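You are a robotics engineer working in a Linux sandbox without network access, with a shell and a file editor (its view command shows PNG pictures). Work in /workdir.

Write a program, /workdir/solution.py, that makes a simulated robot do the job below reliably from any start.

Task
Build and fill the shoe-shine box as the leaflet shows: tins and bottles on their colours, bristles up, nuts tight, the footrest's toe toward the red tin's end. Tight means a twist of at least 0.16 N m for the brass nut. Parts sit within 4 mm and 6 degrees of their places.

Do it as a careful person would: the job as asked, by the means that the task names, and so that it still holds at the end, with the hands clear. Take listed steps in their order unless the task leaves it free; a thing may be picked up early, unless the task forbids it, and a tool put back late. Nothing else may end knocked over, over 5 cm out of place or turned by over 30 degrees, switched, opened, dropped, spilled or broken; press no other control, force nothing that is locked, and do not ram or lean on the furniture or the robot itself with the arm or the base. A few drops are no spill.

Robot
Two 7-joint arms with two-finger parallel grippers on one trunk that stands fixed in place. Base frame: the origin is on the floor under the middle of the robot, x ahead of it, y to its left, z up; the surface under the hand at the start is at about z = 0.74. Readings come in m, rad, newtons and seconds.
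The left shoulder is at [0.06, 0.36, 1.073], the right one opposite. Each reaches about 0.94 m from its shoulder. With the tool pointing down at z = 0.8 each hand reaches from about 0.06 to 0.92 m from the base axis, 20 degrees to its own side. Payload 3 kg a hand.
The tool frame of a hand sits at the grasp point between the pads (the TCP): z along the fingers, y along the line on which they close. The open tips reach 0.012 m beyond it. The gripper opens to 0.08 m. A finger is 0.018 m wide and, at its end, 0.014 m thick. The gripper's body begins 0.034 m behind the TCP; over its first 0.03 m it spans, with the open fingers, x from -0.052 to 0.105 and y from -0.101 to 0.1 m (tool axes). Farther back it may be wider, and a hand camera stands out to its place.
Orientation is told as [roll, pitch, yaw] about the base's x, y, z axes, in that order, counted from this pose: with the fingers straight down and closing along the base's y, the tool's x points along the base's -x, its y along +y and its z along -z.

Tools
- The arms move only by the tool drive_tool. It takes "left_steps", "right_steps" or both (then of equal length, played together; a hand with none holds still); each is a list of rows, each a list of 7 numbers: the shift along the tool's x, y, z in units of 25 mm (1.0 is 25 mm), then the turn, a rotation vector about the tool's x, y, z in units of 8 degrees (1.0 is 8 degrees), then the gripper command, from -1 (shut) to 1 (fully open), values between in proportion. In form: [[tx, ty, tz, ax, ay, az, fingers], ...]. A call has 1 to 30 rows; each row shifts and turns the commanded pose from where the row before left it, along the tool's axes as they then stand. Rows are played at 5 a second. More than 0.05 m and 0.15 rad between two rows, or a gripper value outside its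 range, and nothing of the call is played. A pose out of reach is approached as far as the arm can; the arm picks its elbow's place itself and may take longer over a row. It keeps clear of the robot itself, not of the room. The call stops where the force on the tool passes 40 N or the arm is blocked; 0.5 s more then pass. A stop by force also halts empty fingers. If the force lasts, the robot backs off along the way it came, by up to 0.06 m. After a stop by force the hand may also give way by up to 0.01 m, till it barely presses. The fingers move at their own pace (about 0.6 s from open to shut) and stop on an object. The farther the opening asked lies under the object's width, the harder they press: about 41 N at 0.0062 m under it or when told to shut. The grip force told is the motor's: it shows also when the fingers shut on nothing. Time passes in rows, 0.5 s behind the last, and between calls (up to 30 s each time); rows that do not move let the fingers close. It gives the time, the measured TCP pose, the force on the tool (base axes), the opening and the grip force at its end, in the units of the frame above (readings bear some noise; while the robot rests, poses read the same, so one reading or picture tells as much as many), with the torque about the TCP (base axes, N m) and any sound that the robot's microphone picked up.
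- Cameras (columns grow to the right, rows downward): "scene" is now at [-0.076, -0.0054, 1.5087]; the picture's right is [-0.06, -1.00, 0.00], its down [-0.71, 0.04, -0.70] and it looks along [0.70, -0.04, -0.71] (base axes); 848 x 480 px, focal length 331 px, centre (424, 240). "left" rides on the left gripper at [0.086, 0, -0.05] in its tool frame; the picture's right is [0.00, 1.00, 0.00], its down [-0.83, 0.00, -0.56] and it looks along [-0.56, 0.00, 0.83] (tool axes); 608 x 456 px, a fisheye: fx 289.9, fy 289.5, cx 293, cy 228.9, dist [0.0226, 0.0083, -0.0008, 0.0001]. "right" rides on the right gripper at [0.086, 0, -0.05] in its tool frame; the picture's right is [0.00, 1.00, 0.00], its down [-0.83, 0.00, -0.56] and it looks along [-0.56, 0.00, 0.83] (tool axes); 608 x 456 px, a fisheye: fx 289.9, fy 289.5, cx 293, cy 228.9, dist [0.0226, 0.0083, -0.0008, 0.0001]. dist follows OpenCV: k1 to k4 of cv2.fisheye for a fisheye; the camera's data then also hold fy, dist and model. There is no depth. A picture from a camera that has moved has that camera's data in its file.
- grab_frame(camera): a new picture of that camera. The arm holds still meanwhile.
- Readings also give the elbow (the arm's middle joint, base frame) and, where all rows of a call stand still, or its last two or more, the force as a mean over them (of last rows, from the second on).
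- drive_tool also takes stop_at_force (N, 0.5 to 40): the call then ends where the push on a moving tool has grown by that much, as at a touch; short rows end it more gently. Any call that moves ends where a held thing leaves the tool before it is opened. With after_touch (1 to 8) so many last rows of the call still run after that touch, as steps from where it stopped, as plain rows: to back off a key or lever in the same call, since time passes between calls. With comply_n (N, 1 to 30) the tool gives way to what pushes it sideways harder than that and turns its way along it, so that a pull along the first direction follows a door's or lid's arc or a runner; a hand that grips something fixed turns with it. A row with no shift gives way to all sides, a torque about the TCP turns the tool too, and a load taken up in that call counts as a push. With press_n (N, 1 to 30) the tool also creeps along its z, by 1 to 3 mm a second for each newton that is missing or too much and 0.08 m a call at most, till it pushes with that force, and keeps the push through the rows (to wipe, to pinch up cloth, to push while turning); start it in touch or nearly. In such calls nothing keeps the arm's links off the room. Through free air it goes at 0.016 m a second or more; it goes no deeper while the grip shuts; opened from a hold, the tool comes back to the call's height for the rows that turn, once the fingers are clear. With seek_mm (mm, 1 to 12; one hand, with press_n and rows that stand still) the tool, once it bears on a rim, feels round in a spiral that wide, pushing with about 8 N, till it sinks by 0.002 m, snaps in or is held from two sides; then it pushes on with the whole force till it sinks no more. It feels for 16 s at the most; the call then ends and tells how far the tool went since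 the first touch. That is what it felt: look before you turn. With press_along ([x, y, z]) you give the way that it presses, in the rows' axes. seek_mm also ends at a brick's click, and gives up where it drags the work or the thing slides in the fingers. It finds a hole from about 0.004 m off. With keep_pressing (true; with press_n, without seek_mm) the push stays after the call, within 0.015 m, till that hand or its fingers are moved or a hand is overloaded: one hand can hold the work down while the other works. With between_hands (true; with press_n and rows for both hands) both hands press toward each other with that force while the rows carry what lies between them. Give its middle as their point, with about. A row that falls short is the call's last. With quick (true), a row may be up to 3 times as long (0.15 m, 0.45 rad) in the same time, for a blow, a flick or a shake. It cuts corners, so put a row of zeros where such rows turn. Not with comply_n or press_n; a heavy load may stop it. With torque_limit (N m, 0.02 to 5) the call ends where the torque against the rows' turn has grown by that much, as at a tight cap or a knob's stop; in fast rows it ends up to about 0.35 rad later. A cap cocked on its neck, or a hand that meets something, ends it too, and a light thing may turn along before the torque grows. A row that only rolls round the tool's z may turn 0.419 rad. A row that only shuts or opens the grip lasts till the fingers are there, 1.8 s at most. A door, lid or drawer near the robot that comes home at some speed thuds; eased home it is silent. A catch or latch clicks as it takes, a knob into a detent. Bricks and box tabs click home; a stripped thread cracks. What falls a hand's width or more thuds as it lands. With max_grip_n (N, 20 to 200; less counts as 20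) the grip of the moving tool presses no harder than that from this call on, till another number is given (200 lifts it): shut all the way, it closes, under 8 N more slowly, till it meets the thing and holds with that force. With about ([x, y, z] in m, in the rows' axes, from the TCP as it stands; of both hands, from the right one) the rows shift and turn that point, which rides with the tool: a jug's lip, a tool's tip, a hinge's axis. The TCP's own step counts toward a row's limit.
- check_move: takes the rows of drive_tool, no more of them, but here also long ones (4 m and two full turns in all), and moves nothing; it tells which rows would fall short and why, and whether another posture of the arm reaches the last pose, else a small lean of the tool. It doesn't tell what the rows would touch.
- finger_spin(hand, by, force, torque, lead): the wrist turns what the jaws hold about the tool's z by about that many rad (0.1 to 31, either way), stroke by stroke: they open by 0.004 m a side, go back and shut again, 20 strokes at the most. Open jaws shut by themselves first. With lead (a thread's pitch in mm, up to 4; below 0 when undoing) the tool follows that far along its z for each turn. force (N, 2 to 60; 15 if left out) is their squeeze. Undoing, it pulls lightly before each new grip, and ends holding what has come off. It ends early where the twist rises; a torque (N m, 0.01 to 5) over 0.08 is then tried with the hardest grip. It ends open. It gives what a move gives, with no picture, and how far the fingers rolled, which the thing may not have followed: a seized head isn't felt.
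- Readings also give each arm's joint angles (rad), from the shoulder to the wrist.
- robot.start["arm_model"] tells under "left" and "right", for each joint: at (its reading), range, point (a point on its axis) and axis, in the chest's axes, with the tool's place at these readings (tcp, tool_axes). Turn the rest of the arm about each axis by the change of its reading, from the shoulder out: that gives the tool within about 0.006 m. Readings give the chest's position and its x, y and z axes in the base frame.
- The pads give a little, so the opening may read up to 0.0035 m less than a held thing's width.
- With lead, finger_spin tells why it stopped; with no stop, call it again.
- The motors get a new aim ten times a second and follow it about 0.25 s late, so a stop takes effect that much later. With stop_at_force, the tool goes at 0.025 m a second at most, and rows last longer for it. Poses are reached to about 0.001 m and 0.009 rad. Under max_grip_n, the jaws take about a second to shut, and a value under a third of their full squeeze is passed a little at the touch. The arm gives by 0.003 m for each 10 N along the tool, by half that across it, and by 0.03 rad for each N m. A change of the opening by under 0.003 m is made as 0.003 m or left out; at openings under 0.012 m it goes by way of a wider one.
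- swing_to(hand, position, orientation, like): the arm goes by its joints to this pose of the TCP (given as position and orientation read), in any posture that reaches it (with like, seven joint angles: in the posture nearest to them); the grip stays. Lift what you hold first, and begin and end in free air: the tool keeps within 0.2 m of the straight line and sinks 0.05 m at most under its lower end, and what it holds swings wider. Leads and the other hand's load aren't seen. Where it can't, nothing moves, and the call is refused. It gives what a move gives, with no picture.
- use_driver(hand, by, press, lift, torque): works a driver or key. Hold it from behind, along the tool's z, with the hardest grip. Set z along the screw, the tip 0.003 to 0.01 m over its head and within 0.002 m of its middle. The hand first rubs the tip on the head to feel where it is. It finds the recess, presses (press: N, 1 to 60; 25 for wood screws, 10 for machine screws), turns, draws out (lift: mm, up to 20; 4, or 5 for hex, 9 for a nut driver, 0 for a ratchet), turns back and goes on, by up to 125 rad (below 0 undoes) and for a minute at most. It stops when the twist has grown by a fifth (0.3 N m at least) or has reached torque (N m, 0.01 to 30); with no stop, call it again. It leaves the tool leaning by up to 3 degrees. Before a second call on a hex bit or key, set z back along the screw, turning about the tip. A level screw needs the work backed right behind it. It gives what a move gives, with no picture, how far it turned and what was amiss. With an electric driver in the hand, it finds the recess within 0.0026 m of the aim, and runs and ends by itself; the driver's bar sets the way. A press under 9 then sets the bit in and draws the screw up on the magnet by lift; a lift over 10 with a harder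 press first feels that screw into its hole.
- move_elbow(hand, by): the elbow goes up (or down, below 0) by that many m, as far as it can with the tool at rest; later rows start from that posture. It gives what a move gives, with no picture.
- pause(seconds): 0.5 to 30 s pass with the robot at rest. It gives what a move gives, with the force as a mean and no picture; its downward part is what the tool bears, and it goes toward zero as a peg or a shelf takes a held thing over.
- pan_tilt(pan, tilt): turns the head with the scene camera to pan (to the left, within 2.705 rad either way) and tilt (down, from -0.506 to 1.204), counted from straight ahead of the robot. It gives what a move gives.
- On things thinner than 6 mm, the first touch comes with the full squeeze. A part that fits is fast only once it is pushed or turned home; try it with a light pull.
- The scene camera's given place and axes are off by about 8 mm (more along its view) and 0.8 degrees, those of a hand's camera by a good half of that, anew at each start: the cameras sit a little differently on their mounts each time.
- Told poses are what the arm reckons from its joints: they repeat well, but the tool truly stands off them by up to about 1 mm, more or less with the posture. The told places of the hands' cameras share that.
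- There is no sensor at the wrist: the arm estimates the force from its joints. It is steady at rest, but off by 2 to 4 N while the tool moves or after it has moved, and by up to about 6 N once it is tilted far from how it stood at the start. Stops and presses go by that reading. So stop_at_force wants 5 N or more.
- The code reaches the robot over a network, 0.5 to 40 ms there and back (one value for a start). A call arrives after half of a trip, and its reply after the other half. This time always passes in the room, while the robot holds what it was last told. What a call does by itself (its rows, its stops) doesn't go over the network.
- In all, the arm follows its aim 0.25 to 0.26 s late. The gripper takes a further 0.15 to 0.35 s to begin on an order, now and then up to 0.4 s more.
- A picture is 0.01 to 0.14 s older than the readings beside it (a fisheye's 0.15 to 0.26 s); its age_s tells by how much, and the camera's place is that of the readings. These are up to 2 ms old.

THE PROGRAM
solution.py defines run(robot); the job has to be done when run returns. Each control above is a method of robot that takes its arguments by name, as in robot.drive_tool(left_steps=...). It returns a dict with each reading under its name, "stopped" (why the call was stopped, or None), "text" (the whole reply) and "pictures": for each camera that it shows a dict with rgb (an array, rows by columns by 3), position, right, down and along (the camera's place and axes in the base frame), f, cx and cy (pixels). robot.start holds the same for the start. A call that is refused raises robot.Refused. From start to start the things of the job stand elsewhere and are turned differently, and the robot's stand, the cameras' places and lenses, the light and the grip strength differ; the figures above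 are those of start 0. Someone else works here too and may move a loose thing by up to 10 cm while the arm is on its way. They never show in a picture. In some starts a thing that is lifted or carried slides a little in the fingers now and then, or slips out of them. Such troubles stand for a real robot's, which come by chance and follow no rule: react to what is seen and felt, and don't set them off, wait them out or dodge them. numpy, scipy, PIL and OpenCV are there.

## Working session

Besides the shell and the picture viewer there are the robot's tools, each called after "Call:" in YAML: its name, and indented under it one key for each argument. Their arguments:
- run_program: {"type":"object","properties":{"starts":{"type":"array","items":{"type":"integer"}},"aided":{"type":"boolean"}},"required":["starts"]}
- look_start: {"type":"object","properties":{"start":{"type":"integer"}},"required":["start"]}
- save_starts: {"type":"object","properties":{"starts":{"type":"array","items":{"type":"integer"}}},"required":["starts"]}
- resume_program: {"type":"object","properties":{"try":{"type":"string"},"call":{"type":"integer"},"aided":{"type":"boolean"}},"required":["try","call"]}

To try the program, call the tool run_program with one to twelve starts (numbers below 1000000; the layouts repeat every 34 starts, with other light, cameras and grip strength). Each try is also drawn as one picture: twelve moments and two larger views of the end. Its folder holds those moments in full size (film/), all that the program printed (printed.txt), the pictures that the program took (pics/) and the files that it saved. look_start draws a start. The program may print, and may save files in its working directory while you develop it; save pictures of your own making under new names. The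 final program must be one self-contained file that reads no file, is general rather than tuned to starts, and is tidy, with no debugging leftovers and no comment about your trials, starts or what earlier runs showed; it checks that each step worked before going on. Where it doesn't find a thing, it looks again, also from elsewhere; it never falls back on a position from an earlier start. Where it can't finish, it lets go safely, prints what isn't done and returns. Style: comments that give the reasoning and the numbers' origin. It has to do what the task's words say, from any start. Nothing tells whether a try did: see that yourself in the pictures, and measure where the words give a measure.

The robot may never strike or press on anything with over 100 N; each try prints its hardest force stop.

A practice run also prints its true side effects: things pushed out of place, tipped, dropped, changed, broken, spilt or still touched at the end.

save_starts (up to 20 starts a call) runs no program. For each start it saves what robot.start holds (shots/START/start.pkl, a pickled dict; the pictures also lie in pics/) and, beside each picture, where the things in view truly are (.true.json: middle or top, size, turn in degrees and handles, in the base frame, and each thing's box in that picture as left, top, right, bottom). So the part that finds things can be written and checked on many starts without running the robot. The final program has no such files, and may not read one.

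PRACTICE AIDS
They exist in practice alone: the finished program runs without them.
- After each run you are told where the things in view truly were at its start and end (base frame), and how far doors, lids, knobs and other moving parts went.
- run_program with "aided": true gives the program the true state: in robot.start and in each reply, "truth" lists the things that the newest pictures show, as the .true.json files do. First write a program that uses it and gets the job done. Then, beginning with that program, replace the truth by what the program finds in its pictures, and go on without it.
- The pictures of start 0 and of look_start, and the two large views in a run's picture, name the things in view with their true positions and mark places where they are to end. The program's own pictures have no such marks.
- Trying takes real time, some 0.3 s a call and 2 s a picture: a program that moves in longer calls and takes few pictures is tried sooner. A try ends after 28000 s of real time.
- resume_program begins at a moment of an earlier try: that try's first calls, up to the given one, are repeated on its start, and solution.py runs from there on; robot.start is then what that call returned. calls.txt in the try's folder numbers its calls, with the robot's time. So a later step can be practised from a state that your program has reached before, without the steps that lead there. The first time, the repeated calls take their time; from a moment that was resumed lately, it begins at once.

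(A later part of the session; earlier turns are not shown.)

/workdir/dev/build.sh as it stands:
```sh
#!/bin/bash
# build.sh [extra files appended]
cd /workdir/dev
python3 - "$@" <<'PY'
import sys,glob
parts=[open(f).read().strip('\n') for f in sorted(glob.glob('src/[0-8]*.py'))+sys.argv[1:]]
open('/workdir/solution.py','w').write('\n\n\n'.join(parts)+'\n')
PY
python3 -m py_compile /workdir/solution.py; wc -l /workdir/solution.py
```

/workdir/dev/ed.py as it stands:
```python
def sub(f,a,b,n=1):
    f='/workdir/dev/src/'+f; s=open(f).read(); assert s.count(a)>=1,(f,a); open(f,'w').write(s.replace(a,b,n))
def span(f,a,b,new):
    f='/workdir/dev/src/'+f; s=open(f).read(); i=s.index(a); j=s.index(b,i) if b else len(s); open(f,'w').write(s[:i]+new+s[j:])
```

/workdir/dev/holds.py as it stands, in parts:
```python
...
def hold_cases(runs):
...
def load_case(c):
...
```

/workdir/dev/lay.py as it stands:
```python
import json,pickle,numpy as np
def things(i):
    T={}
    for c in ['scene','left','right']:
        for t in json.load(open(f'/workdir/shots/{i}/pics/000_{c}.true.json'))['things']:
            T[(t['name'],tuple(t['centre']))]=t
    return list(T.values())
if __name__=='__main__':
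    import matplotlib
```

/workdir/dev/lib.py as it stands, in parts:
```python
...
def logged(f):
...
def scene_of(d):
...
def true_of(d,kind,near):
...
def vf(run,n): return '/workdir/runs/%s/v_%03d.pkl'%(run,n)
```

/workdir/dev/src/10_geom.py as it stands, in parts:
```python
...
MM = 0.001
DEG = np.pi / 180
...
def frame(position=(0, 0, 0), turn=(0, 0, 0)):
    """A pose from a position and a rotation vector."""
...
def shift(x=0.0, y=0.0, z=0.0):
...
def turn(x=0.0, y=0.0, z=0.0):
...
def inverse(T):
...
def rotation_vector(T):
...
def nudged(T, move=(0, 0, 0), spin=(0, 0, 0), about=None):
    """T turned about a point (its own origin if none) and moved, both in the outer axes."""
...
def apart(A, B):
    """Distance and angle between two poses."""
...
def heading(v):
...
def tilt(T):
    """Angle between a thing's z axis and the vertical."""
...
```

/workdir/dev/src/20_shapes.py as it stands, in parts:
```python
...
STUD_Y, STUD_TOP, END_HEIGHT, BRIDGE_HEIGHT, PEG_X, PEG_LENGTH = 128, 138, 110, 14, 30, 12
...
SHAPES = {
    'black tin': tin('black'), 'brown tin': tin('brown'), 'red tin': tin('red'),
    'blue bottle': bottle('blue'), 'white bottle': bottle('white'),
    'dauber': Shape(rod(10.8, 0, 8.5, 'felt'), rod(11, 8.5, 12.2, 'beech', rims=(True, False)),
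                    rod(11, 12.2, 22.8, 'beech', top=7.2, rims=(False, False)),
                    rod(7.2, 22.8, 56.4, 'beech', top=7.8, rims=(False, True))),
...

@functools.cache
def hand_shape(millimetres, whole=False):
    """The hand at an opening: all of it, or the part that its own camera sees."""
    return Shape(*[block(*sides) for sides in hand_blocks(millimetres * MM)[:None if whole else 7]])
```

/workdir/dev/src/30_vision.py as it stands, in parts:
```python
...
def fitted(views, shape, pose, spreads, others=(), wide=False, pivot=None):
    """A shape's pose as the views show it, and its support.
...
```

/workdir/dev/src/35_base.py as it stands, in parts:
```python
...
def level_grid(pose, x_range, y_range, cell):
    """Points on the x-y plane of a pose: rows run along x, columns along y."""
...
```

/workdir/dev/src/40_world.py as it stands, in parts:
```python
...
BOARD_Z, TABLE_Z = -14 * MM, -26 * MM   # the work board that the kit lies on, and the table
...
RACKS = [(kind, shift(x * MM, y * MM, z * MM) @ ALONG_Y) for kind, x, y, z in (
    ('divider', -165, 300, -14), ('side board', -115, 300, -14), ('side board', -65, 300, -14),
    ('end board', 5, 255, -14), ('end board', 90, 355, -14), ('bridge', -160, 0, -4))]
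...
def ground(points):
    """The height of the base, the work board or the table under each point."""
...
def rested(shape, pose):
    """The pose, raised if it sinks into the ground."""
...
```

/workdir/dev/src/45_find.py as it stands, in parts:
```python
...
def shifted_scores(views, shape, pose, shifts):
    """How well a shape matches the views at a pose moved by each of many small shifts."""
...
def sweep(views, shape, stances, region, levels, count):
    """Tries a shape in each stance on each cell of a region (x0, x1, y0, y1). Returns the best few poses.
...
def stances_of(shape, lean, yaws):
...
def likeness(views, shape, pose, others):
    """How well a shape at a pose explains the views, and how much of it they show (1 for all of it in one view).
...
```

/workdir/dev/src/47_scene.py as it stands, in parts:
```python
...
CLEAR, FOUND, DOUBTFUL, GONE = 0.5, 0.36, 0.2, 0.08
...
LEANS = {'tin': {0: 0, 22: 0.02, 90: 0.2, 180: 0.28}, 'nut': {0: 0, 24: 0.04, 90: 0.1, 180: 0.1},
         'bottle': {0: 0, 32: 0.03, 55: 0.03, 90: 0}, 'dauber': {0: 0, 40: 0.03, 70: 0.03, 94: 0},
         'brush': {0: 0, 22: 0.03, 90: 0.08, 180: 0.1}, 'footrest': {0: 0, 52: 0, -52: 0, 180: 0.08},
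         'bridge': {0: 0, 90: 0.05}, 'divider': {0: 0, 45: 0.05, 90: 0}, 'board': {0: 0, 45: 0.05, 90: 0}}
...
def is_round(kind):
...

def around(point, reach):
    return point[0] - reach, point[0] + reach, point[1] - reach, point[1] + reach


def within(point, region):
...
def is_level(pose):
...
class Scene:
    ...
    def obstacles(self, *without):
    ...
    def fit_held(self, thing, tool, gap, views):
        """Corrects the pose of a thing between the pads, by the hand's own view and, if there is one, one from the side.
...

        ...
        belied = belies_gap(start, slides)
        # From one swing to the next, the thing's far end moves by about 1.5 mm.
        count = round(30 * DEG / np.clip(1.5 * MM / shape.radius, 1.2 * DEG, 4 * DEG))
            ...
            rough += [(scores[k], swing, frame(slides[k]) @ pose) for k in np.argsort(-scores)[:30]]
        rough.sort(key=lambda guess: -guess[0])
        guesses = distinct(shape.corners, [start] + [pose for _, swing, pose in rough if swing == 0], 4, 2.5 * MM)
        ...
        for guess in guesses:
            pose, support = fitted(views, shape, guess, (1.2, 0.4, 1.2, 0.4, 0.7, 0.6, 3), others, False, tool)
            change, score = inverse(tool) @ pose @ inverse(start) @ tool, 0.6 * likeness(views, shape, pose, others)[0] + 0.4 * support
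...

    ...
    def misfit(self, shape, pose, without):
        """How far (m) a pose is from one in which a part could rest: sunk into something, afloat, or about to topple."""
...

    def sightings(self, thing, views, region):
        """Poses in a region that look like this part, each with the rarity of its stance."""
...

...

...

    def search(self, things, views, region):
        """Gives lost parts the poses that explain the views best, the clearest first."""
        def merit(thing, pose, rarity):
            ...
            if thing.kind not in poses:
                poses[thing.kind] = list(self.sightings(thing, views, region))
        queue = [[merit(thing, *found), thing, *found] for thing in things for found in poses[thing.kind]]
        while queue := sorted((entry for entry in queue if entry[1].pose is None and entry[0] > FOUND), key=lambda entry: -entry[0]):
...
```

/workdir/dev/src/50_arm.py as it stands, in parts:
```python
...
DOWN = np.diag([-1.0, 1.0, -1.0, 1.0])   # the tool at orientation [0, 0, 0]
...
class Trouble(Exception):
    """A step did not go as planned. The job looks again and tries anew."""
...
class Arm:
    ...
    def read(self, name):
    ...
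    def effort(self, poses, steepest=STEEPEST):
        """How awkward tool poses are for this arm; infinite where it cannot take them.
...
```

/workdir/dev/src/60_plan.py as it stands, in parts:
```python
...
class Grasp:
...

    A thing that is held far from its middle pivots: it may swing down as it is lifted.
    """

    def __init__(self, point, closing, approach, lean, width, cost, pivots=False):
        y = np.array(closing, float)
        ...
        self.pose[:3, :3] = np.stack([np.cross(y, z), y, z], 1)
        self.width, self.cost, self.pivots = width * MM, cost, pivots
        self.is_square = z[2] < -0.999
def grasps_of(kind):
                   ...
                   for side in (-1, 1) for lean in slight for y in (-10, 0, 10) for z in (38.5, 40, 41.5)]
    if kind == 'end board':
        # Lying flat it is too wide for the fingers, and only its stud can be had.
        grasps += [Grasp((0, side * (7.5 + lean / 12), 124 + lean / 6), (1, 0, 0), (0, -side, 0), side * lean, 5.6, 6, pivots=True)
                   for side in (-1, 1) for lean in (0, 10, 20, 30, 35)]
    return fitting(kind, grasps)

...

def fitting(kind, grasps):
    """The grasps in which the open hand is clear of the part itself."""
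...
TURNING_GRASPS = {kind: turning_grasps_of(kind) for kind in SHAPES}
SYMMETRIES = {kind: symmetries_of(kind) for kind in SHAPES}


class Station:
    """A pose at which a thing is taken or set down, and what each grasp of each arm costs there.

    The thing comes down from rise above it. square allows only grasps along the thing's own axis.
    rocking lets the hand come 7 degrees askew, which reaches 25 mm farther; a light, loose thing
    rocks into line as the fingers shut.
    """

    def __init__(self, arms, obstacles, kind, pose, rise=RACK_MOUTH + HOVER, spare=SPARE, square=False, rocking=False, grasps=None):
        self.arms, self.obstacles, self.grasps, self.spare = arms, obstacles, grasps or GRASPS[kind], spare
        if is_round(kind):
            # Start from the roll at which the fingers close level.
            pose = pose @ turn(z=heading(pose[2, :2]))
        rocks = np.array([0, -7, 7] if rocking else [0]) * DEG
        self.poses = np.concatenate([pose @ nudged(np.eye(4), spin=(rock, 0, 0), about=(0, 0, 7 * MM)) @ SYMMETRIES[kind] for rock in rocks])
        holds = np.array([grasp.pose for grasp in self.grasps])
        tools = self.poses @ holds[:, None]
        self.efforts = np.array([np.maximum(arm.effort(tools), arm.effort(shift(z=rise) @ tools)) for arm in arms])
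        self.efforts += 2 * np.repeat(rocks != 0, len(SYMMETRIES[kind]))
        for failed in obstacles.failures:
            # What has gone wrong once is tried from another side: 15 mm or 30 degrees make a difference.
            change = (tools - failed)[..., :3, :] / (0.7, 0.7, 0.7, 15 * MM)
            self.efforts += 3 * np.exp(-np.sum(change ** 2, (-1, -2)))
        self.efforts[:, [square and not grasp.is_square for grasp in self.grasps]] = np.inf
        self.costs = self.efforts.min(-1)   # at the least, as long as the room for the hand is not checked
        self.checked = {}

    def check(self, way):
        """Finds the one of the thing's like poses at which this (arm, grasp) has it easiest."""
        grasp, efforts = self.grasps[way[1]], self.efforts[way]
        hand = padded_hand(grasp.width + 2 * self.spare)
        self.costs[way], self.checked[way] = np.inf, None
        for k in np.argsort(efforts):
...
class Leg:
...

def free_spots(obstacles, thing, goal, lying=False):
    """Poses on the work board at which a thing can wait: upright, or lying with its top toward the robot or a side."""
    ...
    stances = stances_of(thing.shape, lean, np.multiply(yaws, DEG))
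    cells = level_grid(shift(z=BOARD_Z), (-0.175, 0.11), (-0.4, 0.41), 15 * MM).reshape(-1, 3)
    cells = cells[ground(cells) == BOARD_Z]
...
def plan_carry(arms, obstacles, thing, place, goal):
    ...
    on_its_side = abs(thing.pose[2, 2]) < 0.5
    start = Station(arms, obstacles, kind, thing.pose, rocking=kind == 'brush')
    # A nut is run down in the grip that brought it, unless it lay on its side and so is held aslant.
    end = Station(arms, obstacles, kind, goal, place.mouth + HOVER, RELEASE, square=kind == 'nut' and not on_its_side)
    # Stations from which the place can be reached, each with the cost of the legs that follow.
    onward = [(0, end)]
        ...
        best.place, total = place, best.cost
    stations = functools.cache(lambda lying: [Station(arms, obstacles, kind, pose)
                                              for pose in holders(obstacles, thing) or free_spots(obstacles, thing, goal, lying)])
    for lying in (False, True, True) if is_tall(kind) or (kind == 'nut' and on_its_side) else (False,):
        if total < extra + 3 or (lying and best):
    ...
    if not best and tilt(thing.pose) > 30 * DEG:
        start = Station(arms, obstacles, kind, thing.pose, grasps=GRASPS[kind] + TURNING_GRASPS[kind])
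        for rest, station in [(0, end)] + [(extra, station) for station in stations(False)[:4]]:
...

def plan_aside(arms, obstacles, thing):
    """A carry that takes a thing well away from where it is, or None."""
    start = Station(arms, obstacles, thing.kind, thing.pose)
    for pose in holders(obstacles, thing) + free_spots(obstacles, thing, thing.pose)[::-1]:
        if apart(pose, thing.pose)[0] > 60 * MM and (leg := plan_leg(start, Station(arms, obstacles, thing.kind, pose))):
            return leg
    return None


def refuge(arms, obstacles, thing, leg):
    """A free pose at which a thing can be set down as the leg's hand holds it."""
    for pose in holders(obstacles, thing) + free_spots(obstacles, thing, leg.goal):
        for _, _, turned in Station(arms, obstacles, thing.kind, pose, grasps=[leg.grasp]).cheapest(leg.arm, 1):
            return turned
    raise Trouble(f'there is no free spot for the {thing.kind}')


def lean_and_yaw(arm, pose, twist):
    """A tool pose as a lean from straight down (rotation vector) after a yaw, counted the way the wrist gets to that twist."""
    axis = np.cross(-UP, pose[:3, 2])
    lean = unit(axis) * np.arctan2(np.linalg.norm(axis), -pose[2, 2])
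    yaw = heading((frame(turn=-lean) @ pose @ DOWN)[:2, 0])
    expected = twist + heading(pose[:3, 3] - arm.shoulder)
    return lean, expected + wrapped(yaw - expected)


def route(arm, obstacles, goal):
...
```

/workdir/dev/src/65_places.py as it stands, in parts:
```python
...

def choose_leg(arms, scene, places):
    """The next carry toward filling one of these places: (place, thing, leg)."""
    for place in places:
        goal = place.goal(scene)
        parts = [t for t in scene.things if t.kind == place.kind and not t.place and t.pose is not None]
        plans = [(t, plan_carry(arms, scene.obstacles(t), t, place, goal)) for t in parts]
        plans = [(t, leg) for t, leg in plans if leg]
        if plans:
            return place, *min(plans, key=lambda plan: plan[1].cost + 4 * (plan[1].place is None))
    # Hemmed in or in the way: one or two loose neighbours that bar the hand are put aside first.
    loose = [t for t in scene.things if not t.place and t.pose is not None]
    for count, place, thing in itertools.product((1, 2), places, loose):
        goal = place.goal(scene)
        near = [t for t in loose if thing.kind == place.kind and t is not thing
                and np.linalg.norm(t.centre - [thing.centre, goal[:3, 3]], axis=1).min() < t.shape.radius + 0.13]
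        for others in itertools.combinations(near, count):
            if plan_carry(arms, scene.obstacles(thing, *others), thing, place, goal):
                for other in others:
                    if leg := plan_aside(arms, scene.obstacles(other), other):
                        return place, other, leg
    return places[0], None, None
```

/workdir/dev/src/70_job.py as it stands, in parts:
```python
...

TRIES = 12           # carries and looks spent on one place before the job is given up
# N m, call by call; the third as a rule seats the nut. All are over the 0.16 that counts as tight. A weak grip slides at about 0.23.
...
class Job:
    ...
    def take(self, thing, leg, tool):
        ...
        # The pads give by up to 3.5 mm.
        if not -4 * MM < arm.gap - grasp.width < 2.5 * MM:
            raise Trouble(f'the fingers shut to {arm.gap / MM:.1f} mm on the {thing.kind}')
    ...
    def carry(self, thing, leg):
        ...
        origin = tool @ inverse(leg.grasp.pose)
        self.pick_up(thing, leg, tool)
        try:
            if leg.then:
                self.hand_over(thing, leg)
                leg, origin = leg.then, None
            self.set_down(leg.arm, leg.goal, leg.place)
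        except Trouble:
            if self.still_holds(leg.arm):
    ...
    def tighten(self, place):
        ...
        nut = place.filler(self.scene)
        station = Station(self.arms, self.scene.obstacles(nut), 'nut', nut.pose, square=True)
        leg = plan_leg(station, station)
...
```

```bash
cd /workdir/dev && cp -r src src_022 && cat > /tmp/e.py <<'EOF'
import sys; sys.path.insert(0,'/workdir/dev')
from ed import *
P='60_plan.py'
sub(P,'''    A thing that is held far from its middle pivots: it may swing down as it is lifted.
    """

    def __init__(self, point, closing, approach, lean, width, cost, pivots=False):''','''    A thing that is held far from its middle pivots: it may swing down as it is lifted. In a rough grasp the pads
    meet it askew, and it turns in some unknown way as they shut.
    """

    def __init__(self, point, closing, approach, lean, width, cost, pivots=False, rough=False):''')
sub(P,"self.width, self.cost, self.pivots = width * MM, cost, pivots","self.width, self.cost, self.pivots, self.rough = width * MM, cost, pivots, rough")
span(P,"    if kind == 'end board':\n        # Lying flat","    return fitting(kind, grasps)","")
sub(P,"def fitting(",'''def rough_grasps_of(thing):
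    """Ways to take a thing however it lies: from above, with the fingers closing level across its length or nearly so."""
    length = heading(thing.pose[:2, 2 if is_round(thing.kind) else 0])
    ways = []
    for yaw, lean in itertools.product(range(0, 360, 30), (-30, 0, 30)):
        axes = inverse(thing.pose) @ frame(thing.centre) @ turn(z=length + yaw * DEG) @ turn(y=lean * DEG) @ DOWN
        x, y, z = carry(inverse(axes), thing.shape.points).T / MM
        for along, depth in itertools.product(range(-105, 106, 15), (-2, 6, 14)):
            beside = abs(x - along) < 9
            if np.ptp(y) < 65 and beside.any() and abs(along) <= max(x.max() - 9, 0):
                level = z[beside].min() + depth
                met = y[beside & (z < level + 12)]
                point = carry(axes, np.array([along, (met.min() + met.max()) / 2, level]) * MM) / MM
                cost = np.ptp(y) / 20 + (along / 60) ** 2 + (14 - depth) / 10 + (lean / 30) ** 2
                ways.append(Grasp(point, axes[:3, 1], axes[:3, 2], 0, np.ptp(met), cost, rough=True))
    return fitting(thing.kind, ways)


def fitting(''')
span(P,"SYMMETRIES = {kind","    def check(",'''SYMMETRIES = {kind: symmetries_of(kind) for kind in SHAPES}
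# An end board that lies flat is too wide for the fingers, and only its stud can be had.
STUD_GRASPS = fitting('end board', [Grasp((0, side * (7.5 + lean / 12), 124 + lean / 6), (1, 0, 0), (0, -side, 0), side * lean, 5.6, 6,
                                          pivots=True) for side in (-1, 1) for lean in (0, 10, 20, 30, 35)])


def alike(kind, *poses):
    """The poses, each turned by all of a part's symmetries. A round part starts from the roll at which the fingers close level."""
    return np.reshape([pose @ turn(z=heading(pose[2, :2]) * is_round(kind)) @ SYMMETRIES[kind] for pose in poses], (-1, 4, 4))


class Station:
    """Poses, each as good as the next, at which a thing is taken or set down, and what each grasp of each arm costs there.

    The thing comes down from rise above. square allows only grasps along the thing's own axis.
    rocking lets the hand come 7 degrees askew, which reaches 25 mm farther; a light, loose thing
    rocks into line as the fingers shut.
    """

    def __init__(self, arms, obstacles, poses, grasps, rise=RACK_MOUTH + HOVER, spare=SPARE, square=False, rocking=False):
        self.arms, self.obstacles, self.grasps, self.spare = arms, obstacles, grasps, spare
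        rocks = np.array([0, -7, 7] if rocking else [0]) * DEG
        self.poses = np.concatenate([poses @ nudged(np.eye(4), spin=(rock, 0, 0), about=(0, 0, 7 * MM)) for rock in rocks])
        tools = self.poses @ np.array([grasp.pose for grasp in grasps])[:, None]
        self.efforts = np.array([np.maximum(arm.effort(tools), arm.effort(shift(z=rise) @ tools)) for arm in arms])
        self.efforts += 2 * np.repeat(rocks != 0, len(poses))
        for failed in obstacles.failures:
            # What has gone wrong once is tried from another side: 15 mm or 30 degrees make a difference.
            change = (tools - failed)[..., :3, :] / (0.7, 0.7, 0.7, 15 * MM)
            self.efforts += 3 * np.exp(-np.sum(change ** 2, (-1, -2)))
        self.efforts[:, [square and not grasp.is_square for grasp in grasps]] = np.inf
        self.costs = self.efforts.min(-1)   # at the least, as long as the room for the hand is not checked
        self.checked = {}

''')
sub(P,"Finds the one of the thing's like poses at which","Finds the one of the poses at which")
span(P,"def free_spots(","    cells = level_grid(",'''def free_spots(obstacles, thing, goal, lean=np.eye(4)):
    """Poses on the work board at which a thing can wait, upright or turned by lean, which points its top toward the robot or a side."""
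    lying = not is_level(lean)
    yaws = (0, 40, -40, 80, -80) if lying else [0] if is_round(thing.kind) else (0, 45, 90, 135)
    stances = stances_of(thing.shape, lean, np.multiply(yaws, DEG))
''')
span(P,"    start = Station(arms, obstacles, kind, thing.pose, rocking","    # Stations from which",'''    grasps, laid = GRASPS[kind], turn(y=-(94 if kind == 'dauber' else 90) * DEG)
    start = Station(arms, obstacles, alike(kind, thing.pose), grasps, rocking=kind == 'brush')
    # A nut is run down in the grip that brought it, unless it lay on its side and so is held aslant.
    end = Station(arms, obstacles, alike(kind, goal), grasps, place.mouth + HOVER, RELEASE, square=kind == 'nut' and not on_its_side)
''')
span(P,"    stations = functools.cache(","    for lying in (False",'''
    @functools.cache
    def stations(lying):
        poses = holders(obstacles, thing) or free_spots(obstacles, thing, goal, laid if lying else np.eye(4))
        return [Station(arms, obstacles, alike(kind, pose), grasps) for pose in poses]

''')
sub(P,"start = Station(arms, obstacles, kind, thing.pose, grasps=GRASPS[kind] + TURNING_GRASPS[kind])","start = Station(arms, obstacles, alike(kind, thing.pose), grasps + TURNING_GRASPS[kind])")
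span(P,"def plan_aside(","def lean_and_yaw",'''def plan_aside(arms, obstacles, thing):
    """A carry that takes a thing well away from where it is, or None. It is stood up if it can be, else left as it lies."""
    kind, pose = thing.kind, thing.pose
    as_it_lies = turn(z=np.pi - heading(pose[:2, 2])) @ frame(turn=rotation_vector(pose))

    def away(poses):
        return [other for other in poses if np.linalg.norm(carry(other, thing.shape.centre) - thing.centre) > 60 * MM]

    for grasps, starts, goals in (
            (GRASPS[kind], alike(kind, pose), alike(kind, *away(holders(obstacles, thing)))),
            (GRASPS[kind] + STUD_GRASPS * (kind == 'end board'), alike(kind, pose), alike(kind, *away(free_spots(obstacles, thing, pose)))),
            (rough_grasps_of(thing), pose[None], shift(z=8 * MM) @ np.reshape(away(free_spots(obstacles, thing, pose, as_it_lies)), (-1, 4, 4)))):
        if grasps and len(goals) and (leg := plan_leg(Station(arms, obstacles, starts, grasps), Station(arms, obstacles, goals, grasps))):
            return leg
    return None


def refuge(arms, obstacles, thing, leg):
    """A free pose at which a thing can be set down as the leg's hand holds it."""
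    for pose in holders(obstacles, thing) + free_spots(obstacles, thing, leg.goal):
        for _, _, turned in Station(arms, obstacles, alike(thing.kind, pose), [leg.grasp]).cheapest(leg.arm, 1):
            return turned
    raise Trouble(f'there is no free spot for the {thing.kind}')


''')
span('65_places.py',"def choose_leg",None,'''def choose_leg(arms, scene, places):
    """The next carry toward filling one of these places: (place, thing, leg)."""
    loose = [t for t in scene.things if not t.place and t.pose is not None]

    def parts(place):
        # Of two like parts, one that has fallen goes first: it may lie in the other's way.
        like = [t for t in loose if t.kind == place.kind]
        return [t for t in like if t.dropped and not is_level(t.pose)] or like

    for place in places:
        plans = [(t, plan_carry(arms, scene.obstacles(t), t, place, place.goal(scene))) for t in parts(place)]
        plans = [(t, leg) for t, leg in plans if leg]
        if plans:
            return place, *min(plans, key=lambda plan: plan[1].cost + 4 * (plan[1].place is None))
    # A loose neighbour that bars the hand is put aside; failing that, the part itself if it lies askew; failing that, two neighbours.
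    for count, place in itertools.product((1, 0, 2), places):
        goal = place.goal(scene)
        for thing in parts(place):
            near = [t for t in loose if t is not thing
                    and np.linalg.norm(t.centre - [thing.centre, goal[:3, 3]], axis=1).min() < t.shape.radius + 0.13]
            for others in itertools.combinations(near, count):
                if plan_carry(arms, scene.obstacles(thing, *others), thing, place, goal) if others else not is_level(thing.pose):
                    for other in others or [thing]:
                        if leg := plan_aside(arms, scene.obstacles(other), other):
                            return place, other, leg
    return places[0], None, None
''')
J='70_job.py'
sub(J,"TRIES = 12 ","TRIES = 20 ")
sub(J,"Station(self.arms, self.scene.obstacles(nut), 'nut', nut.pose, square=True)","Station(self.arms, self.scene.obstacles(nut), alike('nut', nut.pose), GRASPS['nut'], square=True)")
sub(J,"if not -4 * MM < arm.gap - grasp.width < 2.5 * MM:","if not (arm.gap > 2 * MM if grasp.rough else -4 * MM < arm.gap - grasp.width < 2.5 * MM):")
sub(J,"""        self.pick_up(thing, leg, tool)
        try:
""","""        self.pick_up(thing, leg, tool)
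        if leg.grasp.rough:
            # It is laid on open ground, and looked at anew there.
            self.go(leg.arm, shift(z=HOVER) @ leg.goal @ leg.grasp.pose)
            return self.free(leg.arm)
        try:
""")
S='47_scene.py'
span(S,"        # From one swing to the next","        rough.sort(",'''        # An end board that hangs by its stud swings farther, and spins about the stud too.
        by_stud = thing.kind == 'end board' and gap < 8 * MM
        most, spins, give = (48 * DEG, np.arange(-24, 25, 4) * DEG, 2) if by_stud else (30 * DEG, [0], 0.5)
        # From one swing to the next, the thing's far end moves by about 1.5 mm.
        count = round(most / np.clip(1.5 * MM / shape.radius, 1.2 * DEG, 4 * DEG))
        rough = []
        for swing, spin in itertools.product(np.arange(-count, count + 1) * most / count, spins):
            pose = tool @ turn(y=swing) @ inverse(tool) @ start @ turn(z=spin)
            scores = shifted_scores(views, shape, pose, slides) - 0.2 * (rarity(slides, 3 * swing) + 0.3 * belied)
            rough += [(scores[k], swing, frame(slides[k]) @ pose) for k in np.argsort(-scores)[:30]]
''')
sub(S,"(1.2, 0.4, 1.2, 0.4, 0.7, 0.6, 3)","(1.2, 0.4, 1.2, give, 0.7, give, 3)")
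sub(S,"def around(",'''def odd_leans(thing):
    """Every way in which a fallen part may lie on others: rolled about its length, and with one end up to 80 mm higher."""
    rolls = range(-165 if thing.kind == 'footrest' else 0, 181, 15)
    pitches = [0] if is_round(thing.kind) else np.arange(-3, 4) * 14 * MM / thing.shape.radius
    return [(turn(y=pitch) @ turn(x=roll * DEG), 0.25) for roll in rolls for pitch in pitches]


def around(''')
span(S,"    def sightings(","    def search(",'''    def sightings(self, thing, views, region, odd=False):
        """Poses in a region that look like this part, in its usual stances or in the odd ones, each with the stance's rarity."""
        shape, others = thing.shape, self.others(thing)
        # What falls into the filled box comes to lie on the parts there; elsewhere, on the tins, the bridge or the side boards.
        heaps = [0.012, 0.024, 0.036, 0.048] if any(t.place for t in self.things) else []
        heaps += [t.pose[2, 3] + BRIDGE_HEIGHT * MM for t in self.things if t.place and t.kind == 'bridge']
        beside = [0.009, 0.028] if thing.dropped and not odd else []
        # Holders keep a part at heights that the sweep does not try.
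        held = [pose for kind, pose in RACKS if kind == thing.kind] + [
            shift(z=share * place.mouth) @ place.goal(self) for place in self.places for share in (0, 0.5) if place.kind == thing.kind]

        def levels(points):
            heights = np.unique(ground(points))
            return [*heights, *(heaps[odd::1 + odd] if heights.max() == 0 else beside)]

        usual = [(turn(x=lean * DEG), rarity) for lean, rarity in LEANS[thing.kind.split()[-1]].items()]
        for lean, rarity in odd_leans(thing) if odd else usual:
            # The far end of a part moves by 7 mm from one stance to the next.
            radius = shape.radius * (np.sin(tilt(lean)) if is_round(thing.kind) else 1)
            yaws = np.linspace(0, 2 * np.pi, max(1, int(2 * np.pi * radius / (7 * MM))), endpoint=False)
            poses = sweep(views, shape, stances_of(shape, lean, yaws), region, levels, 1 if odd else 4)
            upright = is_level(lean) and not odd
            for pose in poses + held * upright:
                pose = fitted(views, shape, pose, (3, 3, 1.2, 0.3, 0.3, 4) if upright else (3, 3, 3, 7, 7, 4), others)[0]
                # That a part has left its place takes plain proof.
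                strayed = thing.last_place and apart(pose, thing.last_place.goal(self))[0] > 5 * MM
                yield pose, rarity * (0.2 if thing.dropped else 1) + 0.1 * bool(strayed)

''')
sub(S,"""                poses[thing.kind] = list(self.sightings(thing, views, region))
""","""                found = poses[thing.kind] = list(self.sightings(thing, views, region))
                # The odd stances are many, so they are tried only round the spot where a part fell, and only in need.
                if thing.dropped and within(thing.last_seen, region) and not any(merit(thing, *one) > CLEAR + 0.05 for one in found):
                    found += self.sightings(thing, views, region, odd=True)
""")
EOF
python3 /tmp/e.py && ./build.sh x3.py x7.py && grep -n "Station(" src/*.py | cut -c1-150
cat > t47.py <<'EOF'
from holds import *
run='022_start7'
L=open('/workdir/runs/%s/log.txt'%run).read().split('\n')
def looks(a,b): return [int(l.split()[3]) for l in L if len(l.split())>3 and l.split()[2]=='look' and a<=int(l.split()[0])<=b]
if sys.argv[1]=='0':
  for c in hold_cases([run]):
    if c['kind']!='end board' or not 500<c['call']<530: continue
    sc,th,tool,views,q,t=load_case(c); gap=logged(vf(run,c['ns'][0]))[1]['gap']; t0=time.time(); e0=(th.centre-q)*1000
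    r=sc.fit_held(th,tool,gap,views); print(c['call'],'%.2f'%r,e0.round(1),((th.centre-q)*1000).round(1),'tilt %.1f yaw %.1f'%(tilt(th.pose)/DEG,heading(th.pose[:2,0])/DEG),t['tilt'],t['yaw'],'%.0fs'%(time.time()-t0),flush=True)
else:
  for kind,a,b,c in (('brush',140,149,(-123.4,-394.4)),('brush',170,179,(-96.7,-365.6)),('side board',341,350,(-103,65))):
    vs=[logged(vf(run,n)) for n in looks(a,b)]; d=vs[-1][1]; sc=scene_of(d); th=[t for t in sc.things if t.kind==kind and t.pose is None][0]
    th.dropped=True; th.last_seen=np.r_[c,0]*MM; t0=time.time(); views=[v for v,_ in vs]
    sc.search([th],views,around(th.last_seen,.145)); q,t=true_of(d,kind,th.centre)
    print(kind,((th.centre-q)*1000).round(1),'tilt %.0f'%(tilt(th.pose)/DEG),t['tilt'],'%.2f'%likeness(views,th.shape,th.pose,sc.others(th))[0],'%.0fs'%(time.time()-t0),flush=True)
    t0=time.time(); S=list(sc.sightings(th,views,around(th.last_seen,.145),True)); print(' odd',len(S),'%.0fs'%(time.time()-t0),sorted([(round(likeness(views,th.shape,p,sc.others(th))[0],2),round(tilt(p)/DEG),round(sc.misfit(th.shape,p,th)/MM)) for p,_ in S])[-8:],flush=True)
EOF
export OMP_NUM_THREADS=1 OPENBLAS_NUM_THREADS=1; (timeout 560 python3 t47.py 0 > o0.txt 2>&1 &) ; timeout 560 python3 t47.py 1 > o1.txt 2>&1; cat o0.txt o1.txt | sed 's/np.float64//g' | cut -c1-330
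```

```text
2591 /workdir/solution.py
src/60_plan.py:310:    start = Station(arms, obstacles, alike(kind, thing.pose), grasps, rocking=kind == 'brush')
src/60_plan.py:312:    end = Station(arms, obstacles, alike(kind, goal), grasps, place.mouth + HOVER, RELEASE, square=kind == 'nut' and not on_its_sid
src/60_plan.py:322:        return [Station(arms, obstacles, alike(kind, pose), grasps) for pose in poses]
src/60_plan.py:339:        start = Station(arms, obstacles, alike(kind, thing.pose), grasps + TURNING_GRASPS[kind])
src/60_plan.py:358:        if grasps and len(goals) and (leg := plan_leg(Station(arms, obstacles, starts, grasps), Station(arms, obstacles, goals, gra
src/60_plan.py:366:        for _, _, turned in Station(arms, obstacles, alike(thing.kind, pose), [leg.grasp]).cheapest(leg.arm, 1):
src/70_job.py:415:        station = Station(self.arms, self.scene.obstacles(nut), alike('nut', nut.pose), GRASPS['nut'], square=True)
Traceback (most recent call last):
  File "/workdir/dev/t47.py", line 14, in <module>
    sc.search([th],views,around(th.last_seen,.145)); q,t=true_of(d,kind,th.centre)
    ~~~~~~~~~^^^^^^^^^^^^^^^^^^^^^^^^^^^^^^^^^^^^^^
  File "/workdir/dev/src/47_scene.py", line 231, in search
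    found = poses[thing.kind] = list(self.sightings(thing, views, region))
                                ~~~~^^^^^^^^^^^^^^^^^^^^^^^^^^^^^^^^^^^^^^
  File "/workdir/dev/src/47_scene.py", line 214, in sightings
    for pose in poses + held * upright:
                        ~~~~~^~~~~~~~~
TypeError: can't multiply sequence by non-int of type 'numpy.bool'
```

```bash
cd /workdir/dev && python3 - <<'EOF'
import sys; sys.path.insert(0,'/workdir/dev')
from ed import *
sub('47_scene.py',"for pose in poses + held * upright:","for pose in poses + held if upright else poses:")
EOF
export OMP_NUM_THREADS=1 OPENBLAS_NUM_THREADS=1; timeout 560 python3 t47.py 1 > o1.txt 2>&1; cat o0.txt o1.txt | sed 's/np.float64//g' | cut -c1-330
```

```text
504 0.71 [-0.6 27.9 -5.9] [ 0.3  0.9 -1.3] tilt 21.7 yaw 11.6 21 -168.0 9s
511 0.64 [-4.9  9.6  0.1] [ 0.  -0.3 -1. ] tilt 5.1 yaw 10.9 5 -169.0 9s
518 0.64 [-4.9  9.   2.6] [-0.6  0.7 -0.6] tilt 4.7 yaw 11.4 5 -169.0 9s
527 0.63 [-4.  11.5  1.5] [-0.3  0.4 -1.3] tilt 4.1 yaw 11.5 4 -168.0 10s
brush [-2.2 -0.8 -3.4] tilt 78 60 0.58 7s
 odd 91 52s [((0.58), 78, 1), ((0.65), 63, 2), ((0.65), 64, 2), ((0.65), 64, 2), ((0.65), 65, 2), ((0.65), 65, 2), ((0.66), 64, 2), ((0.66), 65, 1)]
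brush [-0.1  0.6  0.7] tilt 55 59 0.56 75s
 odd 91 65s [((0.47), 30, 7), ((0.55), 89, 2), ((0.55), 91, 2), ((0.59), 65, 1), ((0.6), 55, 1), ((0.6), 63, 1), ((0.61), 7, 5), ((0.62), 6, 5)]
side board [-0.1  0.5  0.2] tilt 52 52 0.74 14s
 odd 91 215s [((0.58), 159, 13), ((0.59), 22, 13), ((0.66), 72, 8), ((0.66), 108, 8), ((0.87), 52, 2), ((0.87), 52, 2), ((0.87), 128, 2), ((0.87), 128, 2)]
```

```bash
cd /workdir/dev && python3 - <<'EOF'
import sys; sys.path.insert(0,'/workdir/dev')
from ed import *
s=open('/workdir/dev/src/47_scene.py').read()
if 'CLEAR + 0.05' in s: sub('47_scene.py',"CLEAR + 0.05","CLEAR + 0.15")
EOF
cat > t48.py <<'EOF'
from t42 import *
run='022_start7'
L=open('/workdir/runs/%s/log.txt'%run).read().split('\n')
def look_at(call): return [int(l.split()[3]) for l in L if len(l.split())>3 and l.split()[2]=='look' and int(l.split()[0])<=call][-1]
for kind,call in (('side board',407),('end board',489),('brush',258),('brush',205)):
    A,_,B=world(7); v,d=logged(vf(run,look_at(call))); sc=scene_of(d)
    for t in sc.things: t.dropped=t.kind==kind and t.pose is not None and not is_level(t.pose)
    place=[p for p in sc.places if p.kind==kind and not p.filler(sc)][0]; out=[]
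    for n in range(4):
        t1=time.time(); pl,th,Lg=choose_leg(A,sc,[place])
        if not Lg: out.append('NONE %.0fs'%(time.time()-t1)); break
        out.append('%.0fs %s t%.0f '%(time.time()-t1,th.kind,tilt(th.pose)/DEG)+desc(Lg,th)+' ROUGH w%.0f'%(Lg.grasp.width/MM)*Lg.grasp.rough+' STUD'*Lg.grasp.pivots)
        for l in (Lg,Lg.then):
            if l is None: break
            th.pose,th.place=l.goal,l.place
            if l is Lg.then: out.append('THEN '+desc(l,th))
        if Lg.grasp.rough and kind=='side board':
            h=heading(th.pose[:2,0]); th.pose=frame(th.centre*(1,1,0)+(0,0,BOARD_Z))@stances_of(th.shape,turn(x=90*DEG),[h])[0]
        if place.filler(sc): break
    print(kind,' | '.join(out),flush=True)
EOF
export OMP_NUM_THREADS=1 OPENBLAS_NUM_THREADS=1; (timeout 560 python3 t21.py $(seq 0 33) > o0.txt 2>&1 &) ; timeout 560 python3 t48.py 2>&1 | cut -c1-500; cut -c1-150 o0.txt | head -40
```

```text
side board NONE 20s
end board 9s end board t90 l c8.7 g[0, 10, 130] z[0.0, -0.8, -0.6] via[-85. 305. -14.] t0 STUD | 0s end board t0 l c0.2 g[30, 0, 96] z[0.0, 0.0, -1.0] place
brush 39s footrest t60 r c15.3 g[-33, 0, 40] z[0.0, -0.6, -0.8] via[ -69. -236.   -2.] t0 | 70s brush t96 r c3.1 g[0, 1, 16] z[0.0, -1.0, 0.1] via[-159. -235.    9.] t96 ROUGH w34 | 5s brush t96 l c7.6 g[-32, 5, 16] z[0.3, -1.0, 0.0] via[-106.   14.  149.] t63 | THEN r c0.0 g[32, 0, 21] z[-0.2, 0.0, -1.0] place
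brush 9s brush t91 r c10.7 g[32, 5, 16] z[-0.3, -1.0, 0.0] via[-99.  -5. 142.] t23 | THEN l c0.0 g[-32, 0, 21] z[0.2, 0.0, -1.0] place
0 [ 0.655 -0.04 ] 58s max 34 dauber:r 3.3 t94 g[-7, 0, 7] l105 b32,20 via[-125. -368.] t94 | dauber:r 5.2 t94 g[-8, 0, 50] l45 b12,52
1 [ 0.655 -0.04 ] 9s max 2 
2 [0.755 0.01 ] 13s max 3 dauber:r 3.5 t93 g[-8, 0, 42] l45 b35,41 via[-130. -355.] t0 | side board:r 6.4 t0 g[-90, 0, 44] l30 b27,45 | nut:r 0.7 t0 g
3 [0.655 0.01 ] 17s max 7 white bottle:r 2.4 t90 g[-4, 0, 47] l100 b38,32 via[ -77. -235.] t90 | white bottle:l 4.7 t90 g[-4, 0, 74] l50 b8,28
4 [ 0.655 -0.14 ] 8s max 1 
5 [ 0.655 -0.04 ] 9s max 2 
6 [ 0.705 -0.14 ] 8s max 1 footrest:r 9.2 t57 g[-33, 0, 40] l40 b73,-4
7 [ 0.655 -0.09 ] 19s max 9 dauber:r 3.4 t94 g[8, 0, 34] l105 b40,41 via[ 100. -357.] t94 | dauber:r 3.4 t94 g[-8, 0, 42] l35 b31,56 | footrest:r 8.7 
8 [0.655 0.01 ] 11s max 2 brush:r 5.4 t0 g[32, 0, 21] l0 b35,45 | white bottle:r 4.7 t90 g[-4, 0, 74] l40 b44,43
```

```bash
cd /workdir/dev && python3 - <<'EOF'
import sys; sys.path.insert(0,'/workdir/dev')
from ed import *
sub('65_places.py',"    # A loose neighbour that bars the hand is put aside; failing that, the part itself if it lies askew; failing that, two neighbours.\n    for count, place in itertools.product((1, 0, 2), places):",
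"    # A part that lies askew is moved to open ground. Failing that, one or two loose neighbours that bar the hand are.\n    for count, place in itertools.product(range(3), places):")
EOF
cat > t49.py <<'EOF'
from t42 import *
run='022_start7'
L=open('/workdir/runs/%s/log.txt'%run).read().split('\n')
def look_at(call): return [int(l.split()[3]) for l in L if len(l.split())>3 and l.split()[2]=='look' and int(l.split()[0])<=call][-1]
A,_,B=world(7); v,d=logged(vf(run,look_at(407))); sc=scene_of(d)
th=[t for t in sc.things if t.kind=='side board' and not t.place][0]; ob=sc.obstacles(th); pose=th.pose
G=rough_grasps_of(th); print(len(G),sorted(set(round(g.width/MM) for g in G)))
as_it_lies = turn(z=np.pi - heading(pose[:2, 2])) @ frame(turn=rotation_vector(pose))
F=free_spots(ob,th,pose,as_it_lies); print(len(F),[(f[:2,3]*1000).round().tolist() for f in F])
st=Station(A,ob,pose[None],G)
for a in A: print(a.side,[(round(c,1),(g.pose[:3,3]*1000).round().tolist()) for c,g,_ in st.cheapest(a,4)])
EOF
export OMP_NUM_THREADS=1 OPENBLAS_NUM_THREADS=1; timeout 560 python3 t49.py 2>&1 | cut -c1-700
```

```text
186 [12, 14, 16, 20, 25, 26, 29, 33, 35]
1 [[-67.0, 334.0]]
right [(np.float64(5.3), [-105.0, -0.0, 21.0]), (np.float64(5.6), [-106.0, 2.0, 24.0]), (np.float64(5.7), [-105.0, 3.0, 29.0]), (np.float64(5.8), [-90.0, 7.0, 37.0])]
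left [(np.float64(5.3), [-105.0, -0.0, 21.0]), (np.float64(5.7), [-105.0, 3.0, 29.0]), (np.float64(5.8), [-90.0, 7.0, 37.0]), (np.float64(6.5), [-105.0, 7.0, 37.0])]
```

```bash
cd /workdir/dev && cat > t50.py <<'EOF'
from t42 import *
import random
def settle_flat(th):
    h=heading(th.pose[:2,2 if is_round(th.kind) else 0]); c=th.centre*(1,1,0)+(0,0,BOARD_Z)
    th.pose=frame(c)@stances_of(th.shape,turn(y=90*DEG) if is_round(th.kind) else turn(x=90*DEG),[h])[0]
def sim(A,sc,place,out):
    for n in range(5):
        t1=time.time(); pl,th,L=choose_leg(A,sc,[place])
        if not L: out.append('NONE!!! %.0fs'%(time.time()-t1)); return False
        out.append('%.0fs %s '%(time.time()-t1,th.kind)+desc(L,th)+' ROUGH'*L.grasp.rough+' STUD'*L.grasp.pivots)
        for l in (L,L.then):
            if l is None: break
            th.pose,th.place=l.goal,l.place
            if l is L.then: out.append('THEN '+desc(l,th))
        if L.grasp.rough: settle_flat(th)
        if place.filler(sc): return True
CASES=[('side board',shift(-.1095,.0677,-.0117)@turn(z=-90*DEG)@turn(x=52*DEG)),
('side board',shift(-.11,.29,-.011)@turn(z=90*DEG)@turn(x=90*DEG)),
('side board',shift(-.1,.29,-.012)@turn(z=90*DEG)@turn(x=52*DEG)),
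('side board',shift(-.06,.1,.035)@turn(z=70*DEG)@turn(y=10*DEG)@turn(x=90*DEG)),
('divider',shift(-.14,.29,-.012)@turn(z=90*DEG)@turn(x=45*DEG)),
('divider',shift(-.11,.25,.031)@turn(z=60*DEG)@turn(x=90*DEG)),
('divider',shift(-.06,.05,.026)@turn(z=80*DEG)@turn(x=90*DEG)),
('end board',shift(-.1,.3,-.006)@turn(z=90*DEG)@turn(x=90*DEG)),
('end board',shift(-.02,.3,-.006)@turn(z=-90*DEG)@turn(x=90*DEG)),
('end board',shift(-.1,.33,-.008)@turn(z=10*DEG)@turn(x=90*DEG)),
('end board',shift(-.0,.23,-.012)@turn(z=0*DEG)@turn(x=55*DEG)),
('bridge',shift(-.12,0,-.008)@turn(z=90*DEG)@turn(x=-40*DEG)),
('bridge',shift(-.12,0,.004)@turn(z=90*DEG)@turn(x=90*DEG)),
('bridge',shift(-.15,0,.018)@turn(z=90*DEG)@turn(x=180*DEG)),
('footrest',shift(-.1,-.25,.018)@turn(z=70*DEG)@turn(x=175*DEG)),
('footrest',shift(-.1,-.25,.012)@turn(z=20*DEG)@turn(x=90*DEG)),
('brush',shift(-.1,-.25,.0)@turn(z=20*DEG)@turn(x=95*DEG)),
('brush',shift(-.1,-.25,.0185)@turn(z=20*DEG)@turn(x=180*DEG)),
('blue bottle',shift(0,-.02,.03)@turn(z=170*DEG)@turn(x=80*DEG)),
('white bottle',shift(0.005,.04,.02)@turn(z=175*DEG)@turn(x=90*DEG)),
('nut',shift(-.1,-.25,.002)@turn(x=180*DEG)),
('red tin',shift(-.1,-.25,.0083)@turn(x=180*DEG)),
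]
i=int(sys.argv[1])
for kind,T in CASES[int(sys.argv[2])::2]:
    A,sc,B=world(i)
    for place in sc.places:
        th=[w for w in sc.things if w.kind==place.kind and not w.place][0]
        if place.kind==kind: break
        th.pose,th.place=place.goal(sc),place
    th.pose=rested(th.shape,T); th.dropped=True; out=[]; sim(A,sc,place,out); print(i,kind,(th.shape.centre*0+T[:3,3]*1000).round(),'t%.0f'%(tilt(T)/DEG),' | '.join(out),flush=True)
EOF
export OMP_NUM_THREADS=1 OPENBLAS_NUM_THREADS=1; cut -c1-100 o0.txt | grep -c .; grep -c NONE o0.txt; pkill -f t21.py; (timeout 570 python3 t50.py 5 0 > o0.txt 2>&1 &) ; timeout 570 python3 t50.py 5 1 > o1.txt 2>&1; sleep 1; cat o0.txt o1.txt | sed 's/  */ /g' | cut -c1-420
```

```text
31
0
5 side board [-110. 68. -12.] t52 10s side board r c5.3 g[-105, 0, 21] z[0.0, -0.8, -0.6] via[ -68. -280. -4.] t52 ROUGH | 2s side board r c6.4 g[-30, 10, 21] z[0.0, -1.0, 0.0] via[-103. -11. 129.] t28 | THEN l c0.0 g[30, 0, 44] z[0.0, 0.0, -1.0] place
5 side board [-100. 290. -12.] t52 NONE!!! 54s
5 side board [-110. 290. -11.] t90 15s side board l c0.8 g[-60, 0, 28] z[0.0, 0.0, -1.0] via[-115. -235. -14.] t0 | 3s side board l c4.8 g[60, 10, 21] z[0.0, -1.0, 0.0] via[-127. 13. 148.] t66 | THEN r c0.0 g[-30, 0, 35] z[0.0, 0.0, -1.0] place
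5 side board [-60. 100. 35.] t90 2s side board l c3.6 g[-30, 10, 21] z[0.3, -1.0, 0.0] via[-120. 19. 146.] t54 | THEN r c0.0 g[-45, 0, 38] z[0.0, 0.0, -1.0] place
5 divider [-110. 250. 31.] t90 2s divider l c3.7 g[-15, 10, 16] z[0.3, -1.0, 0.0] via[-120. 16. 151.] t54 | THEN r c0.0 g[-36, 0, 33] z[0.0, 0.0, -1.0] place
5 end board [-100. 300. -6.] t90 NONE!!! 7s
5 end board [-100. 330. -8.] t90 NONE!!! 7s
5 bridge [-120. 0. -8.] t40 NONE!!! 10s
5 bridge [-150. 0. 18.] t180 9s bridge r c3.4 g[0, 0, -2] z[0.0, -0.0, 1.0] via[ -40. -250. 8.] t180 ROUGH | 1s bridge r c3.8 g[-30, 12, 7] z[0.0, -1.0, 0.0] via[-111. -4. 231.] t67 | THEN l c0.0 g[-20, 0, 18] z[0.2, 0.0, -1.0] place
5 footrest [-100. -250. 12.] t90 0s footrest r c7.6 g[-33, 0, 40] z[0.0, -0.6, -0.8] via[ 0. -340. 0.] t0 | 0s footrest r c0.0 g[0, 0, 21] z[0.0, 0.0, -1.0] place
5 brush [-100. -250. 18.] t180 6s brush r c10.7 g[-30, 0, 2] z[0.3, 0.0, 1.0] via[-107. -10. 187.] t92 | THEN l c0.0 g[0, 0, 17] z[0.3, 0.0, -0.9] place
5 white bottle [ 5. 40. 20.] t90 25s white bottle r c3.7 g[0, 16, 53] z[0.0, -1.0, -0.0] via[ -33. -243. 8.] t90 ROUGH | 6s white bottle r c2.4 g[-4, 0, 33] z[1.0, 0.0, -0.0] via[ -47. -265. -0.] t90 | 0s white bottle l c3.8 g[-4, 0, 74] z[0.7, 0.0, -0.7] place
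5 red tin [-100. -250. 8.] t180 8s red tin r c7.3 g[0, 0, 3] z[0.3, 0.0, 1.0] via[-98. -13. 239.] t85 | THEN l c0.0 g[0, 0, 23] z[-0.3, 0.0, -0.9] place
```

```bash
cd /workdir/dev && sleep 100; cat o0.txt | sed 's/  */ /g' | cut -c1-420; cat > t51.py <<'EOF'
from t42 import *
for T in (shift(-.1,.3,-.006)@turn(z=90*DEG)@turn(x=90*DEG),shift(-.1,.33,-.008)@turn(z=10*DEG)@turn(x=90*DEG),shift(-.1638,.3027,-.008)@turn(z=90*DEG)@turn(x=90*DEG),shift(-.02,.3,-.006)@turn(z=-90*DEG)@turn(x=90*DEG)):
    A,sc,B=world(5)
    for place in sc.places:
        th=[w for w in sc.things if w.kind==place.kind and not w.place][0]
        if place.kind=='end board': break
        th.pose,th.place=place.goal(sc),place
    th.pose=T; ob=sc.obstacles(th); print('stud at',(carry(T,(0,0,.13))*1000).round())
    st=Station(A,ob,alike('end board',T),STUD_GRASPS); print(np.round(st.costs,1))
    for a in A: print(a.side,[(round(float(c),1),(g.pose[:3,2]).round(2).tolist()) for c,g,_ in st.cheapest(a,10)])
    F=free_spots(ob,th,T); en=Station(A,ob,alike('end board',*F),STUD_GRASPS); print(len(F))
    for a in A: print('  end',a.side,[(round(float(c),1),(g.pose[:3,2]).round(2).tolist()) for c,g,_ in en.cheapest(a,10)])
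EOF
export OMP_NUM_THREADS=1 OPENBLAS_NUM_THREADS=1; timeout 300 python3 t51.py | cut -c1-300
```

```text
5 side board [-110. 68. -12.] t52 10s side board r c5.3 g[-105, 0, 21] z[0.0, -0.8, -0.6] via[ -68. -280. -4.] t52 ROUGH | 2s side board r c6.4 g[-30, 10, 21] z[0.0, -1.0, 0.0] via[-103. -11. 129.] t28 | THEN l c0.0 g[30, 0, 44] z[0.0, 0.0, -1.0] place
5 side board [-100. 290. -12.] t52 NONE!!! 54s
5 divider [-140. 290. -12.] t45 NONE!!! 59s
5 divider [-60. 50. 26.] t90 2s divider l c5.1 g[-30, 10, 16] z[0.0, -1.0, 0.0] via[-113. 14. 143.] t52 | THEN r c0.0 g[-36, 0, 33] z[0.0, 0.0, -1.0] place
5 end board [-20. 300. -6.] t90 5s end board r c10.2 g[0, 10, 130] z[0.0, -0.8, -0.6] via[-100. 305. -14.] t0 STUD | 0s end board r c0.5 g[-30, 0, 96] z[0.2, 0.0, -1.0] place
5 end board [ 0. 230. -12.] t55 6s end board l c7.4 g[0, 10, 130] z[0.0, -0.8, -0.6] via[-85. 290. -14.] t0 STUD | 0s end board l c0.5 g[30, 0, 96] z[-0.2, 0.0, -1.0] place
5 bridge [-120. 0. 4.] t90 NONE!!! 9s
5 footrest [-100. -250. 18.] t175 1s footrest r c5.3 g[15, 0, 3] z[-0.3, 0.0, 1.0] via[-100. -12. 280.] t92 | THEN l c0.0 g[-15, 0, 21] z[-0.3, 0.0, -0.9] place
5 brush [-100. -250. 0.] t95 4s brush r c11.6 g[-32, 5, 16] z[0.3, -1.0, 0.0] via[-109. -13. 150.] t65 | THEN l c0.0 g[-32, 0, 21] z[0.2, 0.0, -1.0] place
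5 blue bottle [ 0. -20. 30.] t80 0s blue bottle l c2.7 g[-4, 0, 74] z[0.6, 0.0, -0.8] place
5 nut [-100. -250. 2.] t180 18s nut l c8.9 g[0, 0, 1] z[0.3, 0.0, 1.0] via[-101. 8. 239.] t84 | THEN r c0.0 g[0, 0, 15] z[0.0, 0.0, -1.0] place
stud at [ 30. 300.  -6.]
[[inf inf inf inf inf inf inf inf inf inf]
 [0.7 0.7 0.9 1.1 1.4 0.  0.  0.2 0.4 0.7]]
right []
left []
10Traceback (most recent call last):
  File "/workdir/dev/t51.py", line 12, in <module>
    for a in A: print('  end',a.side,[(round(float(c),1),(g.pose[:3,2]).round(2).tolist()) for c,g,_ in en.cheapest(a,10)])
                                                                                                        ~~~~~~~~~~~^^^^^^
  File "/workdir/dev/src/60_plan.py", line 190, in cheapest
    own[way[1]] = np.inf
    ~~~^^^^^^^^
OverflowError: cannot convert float infinity to integer
```

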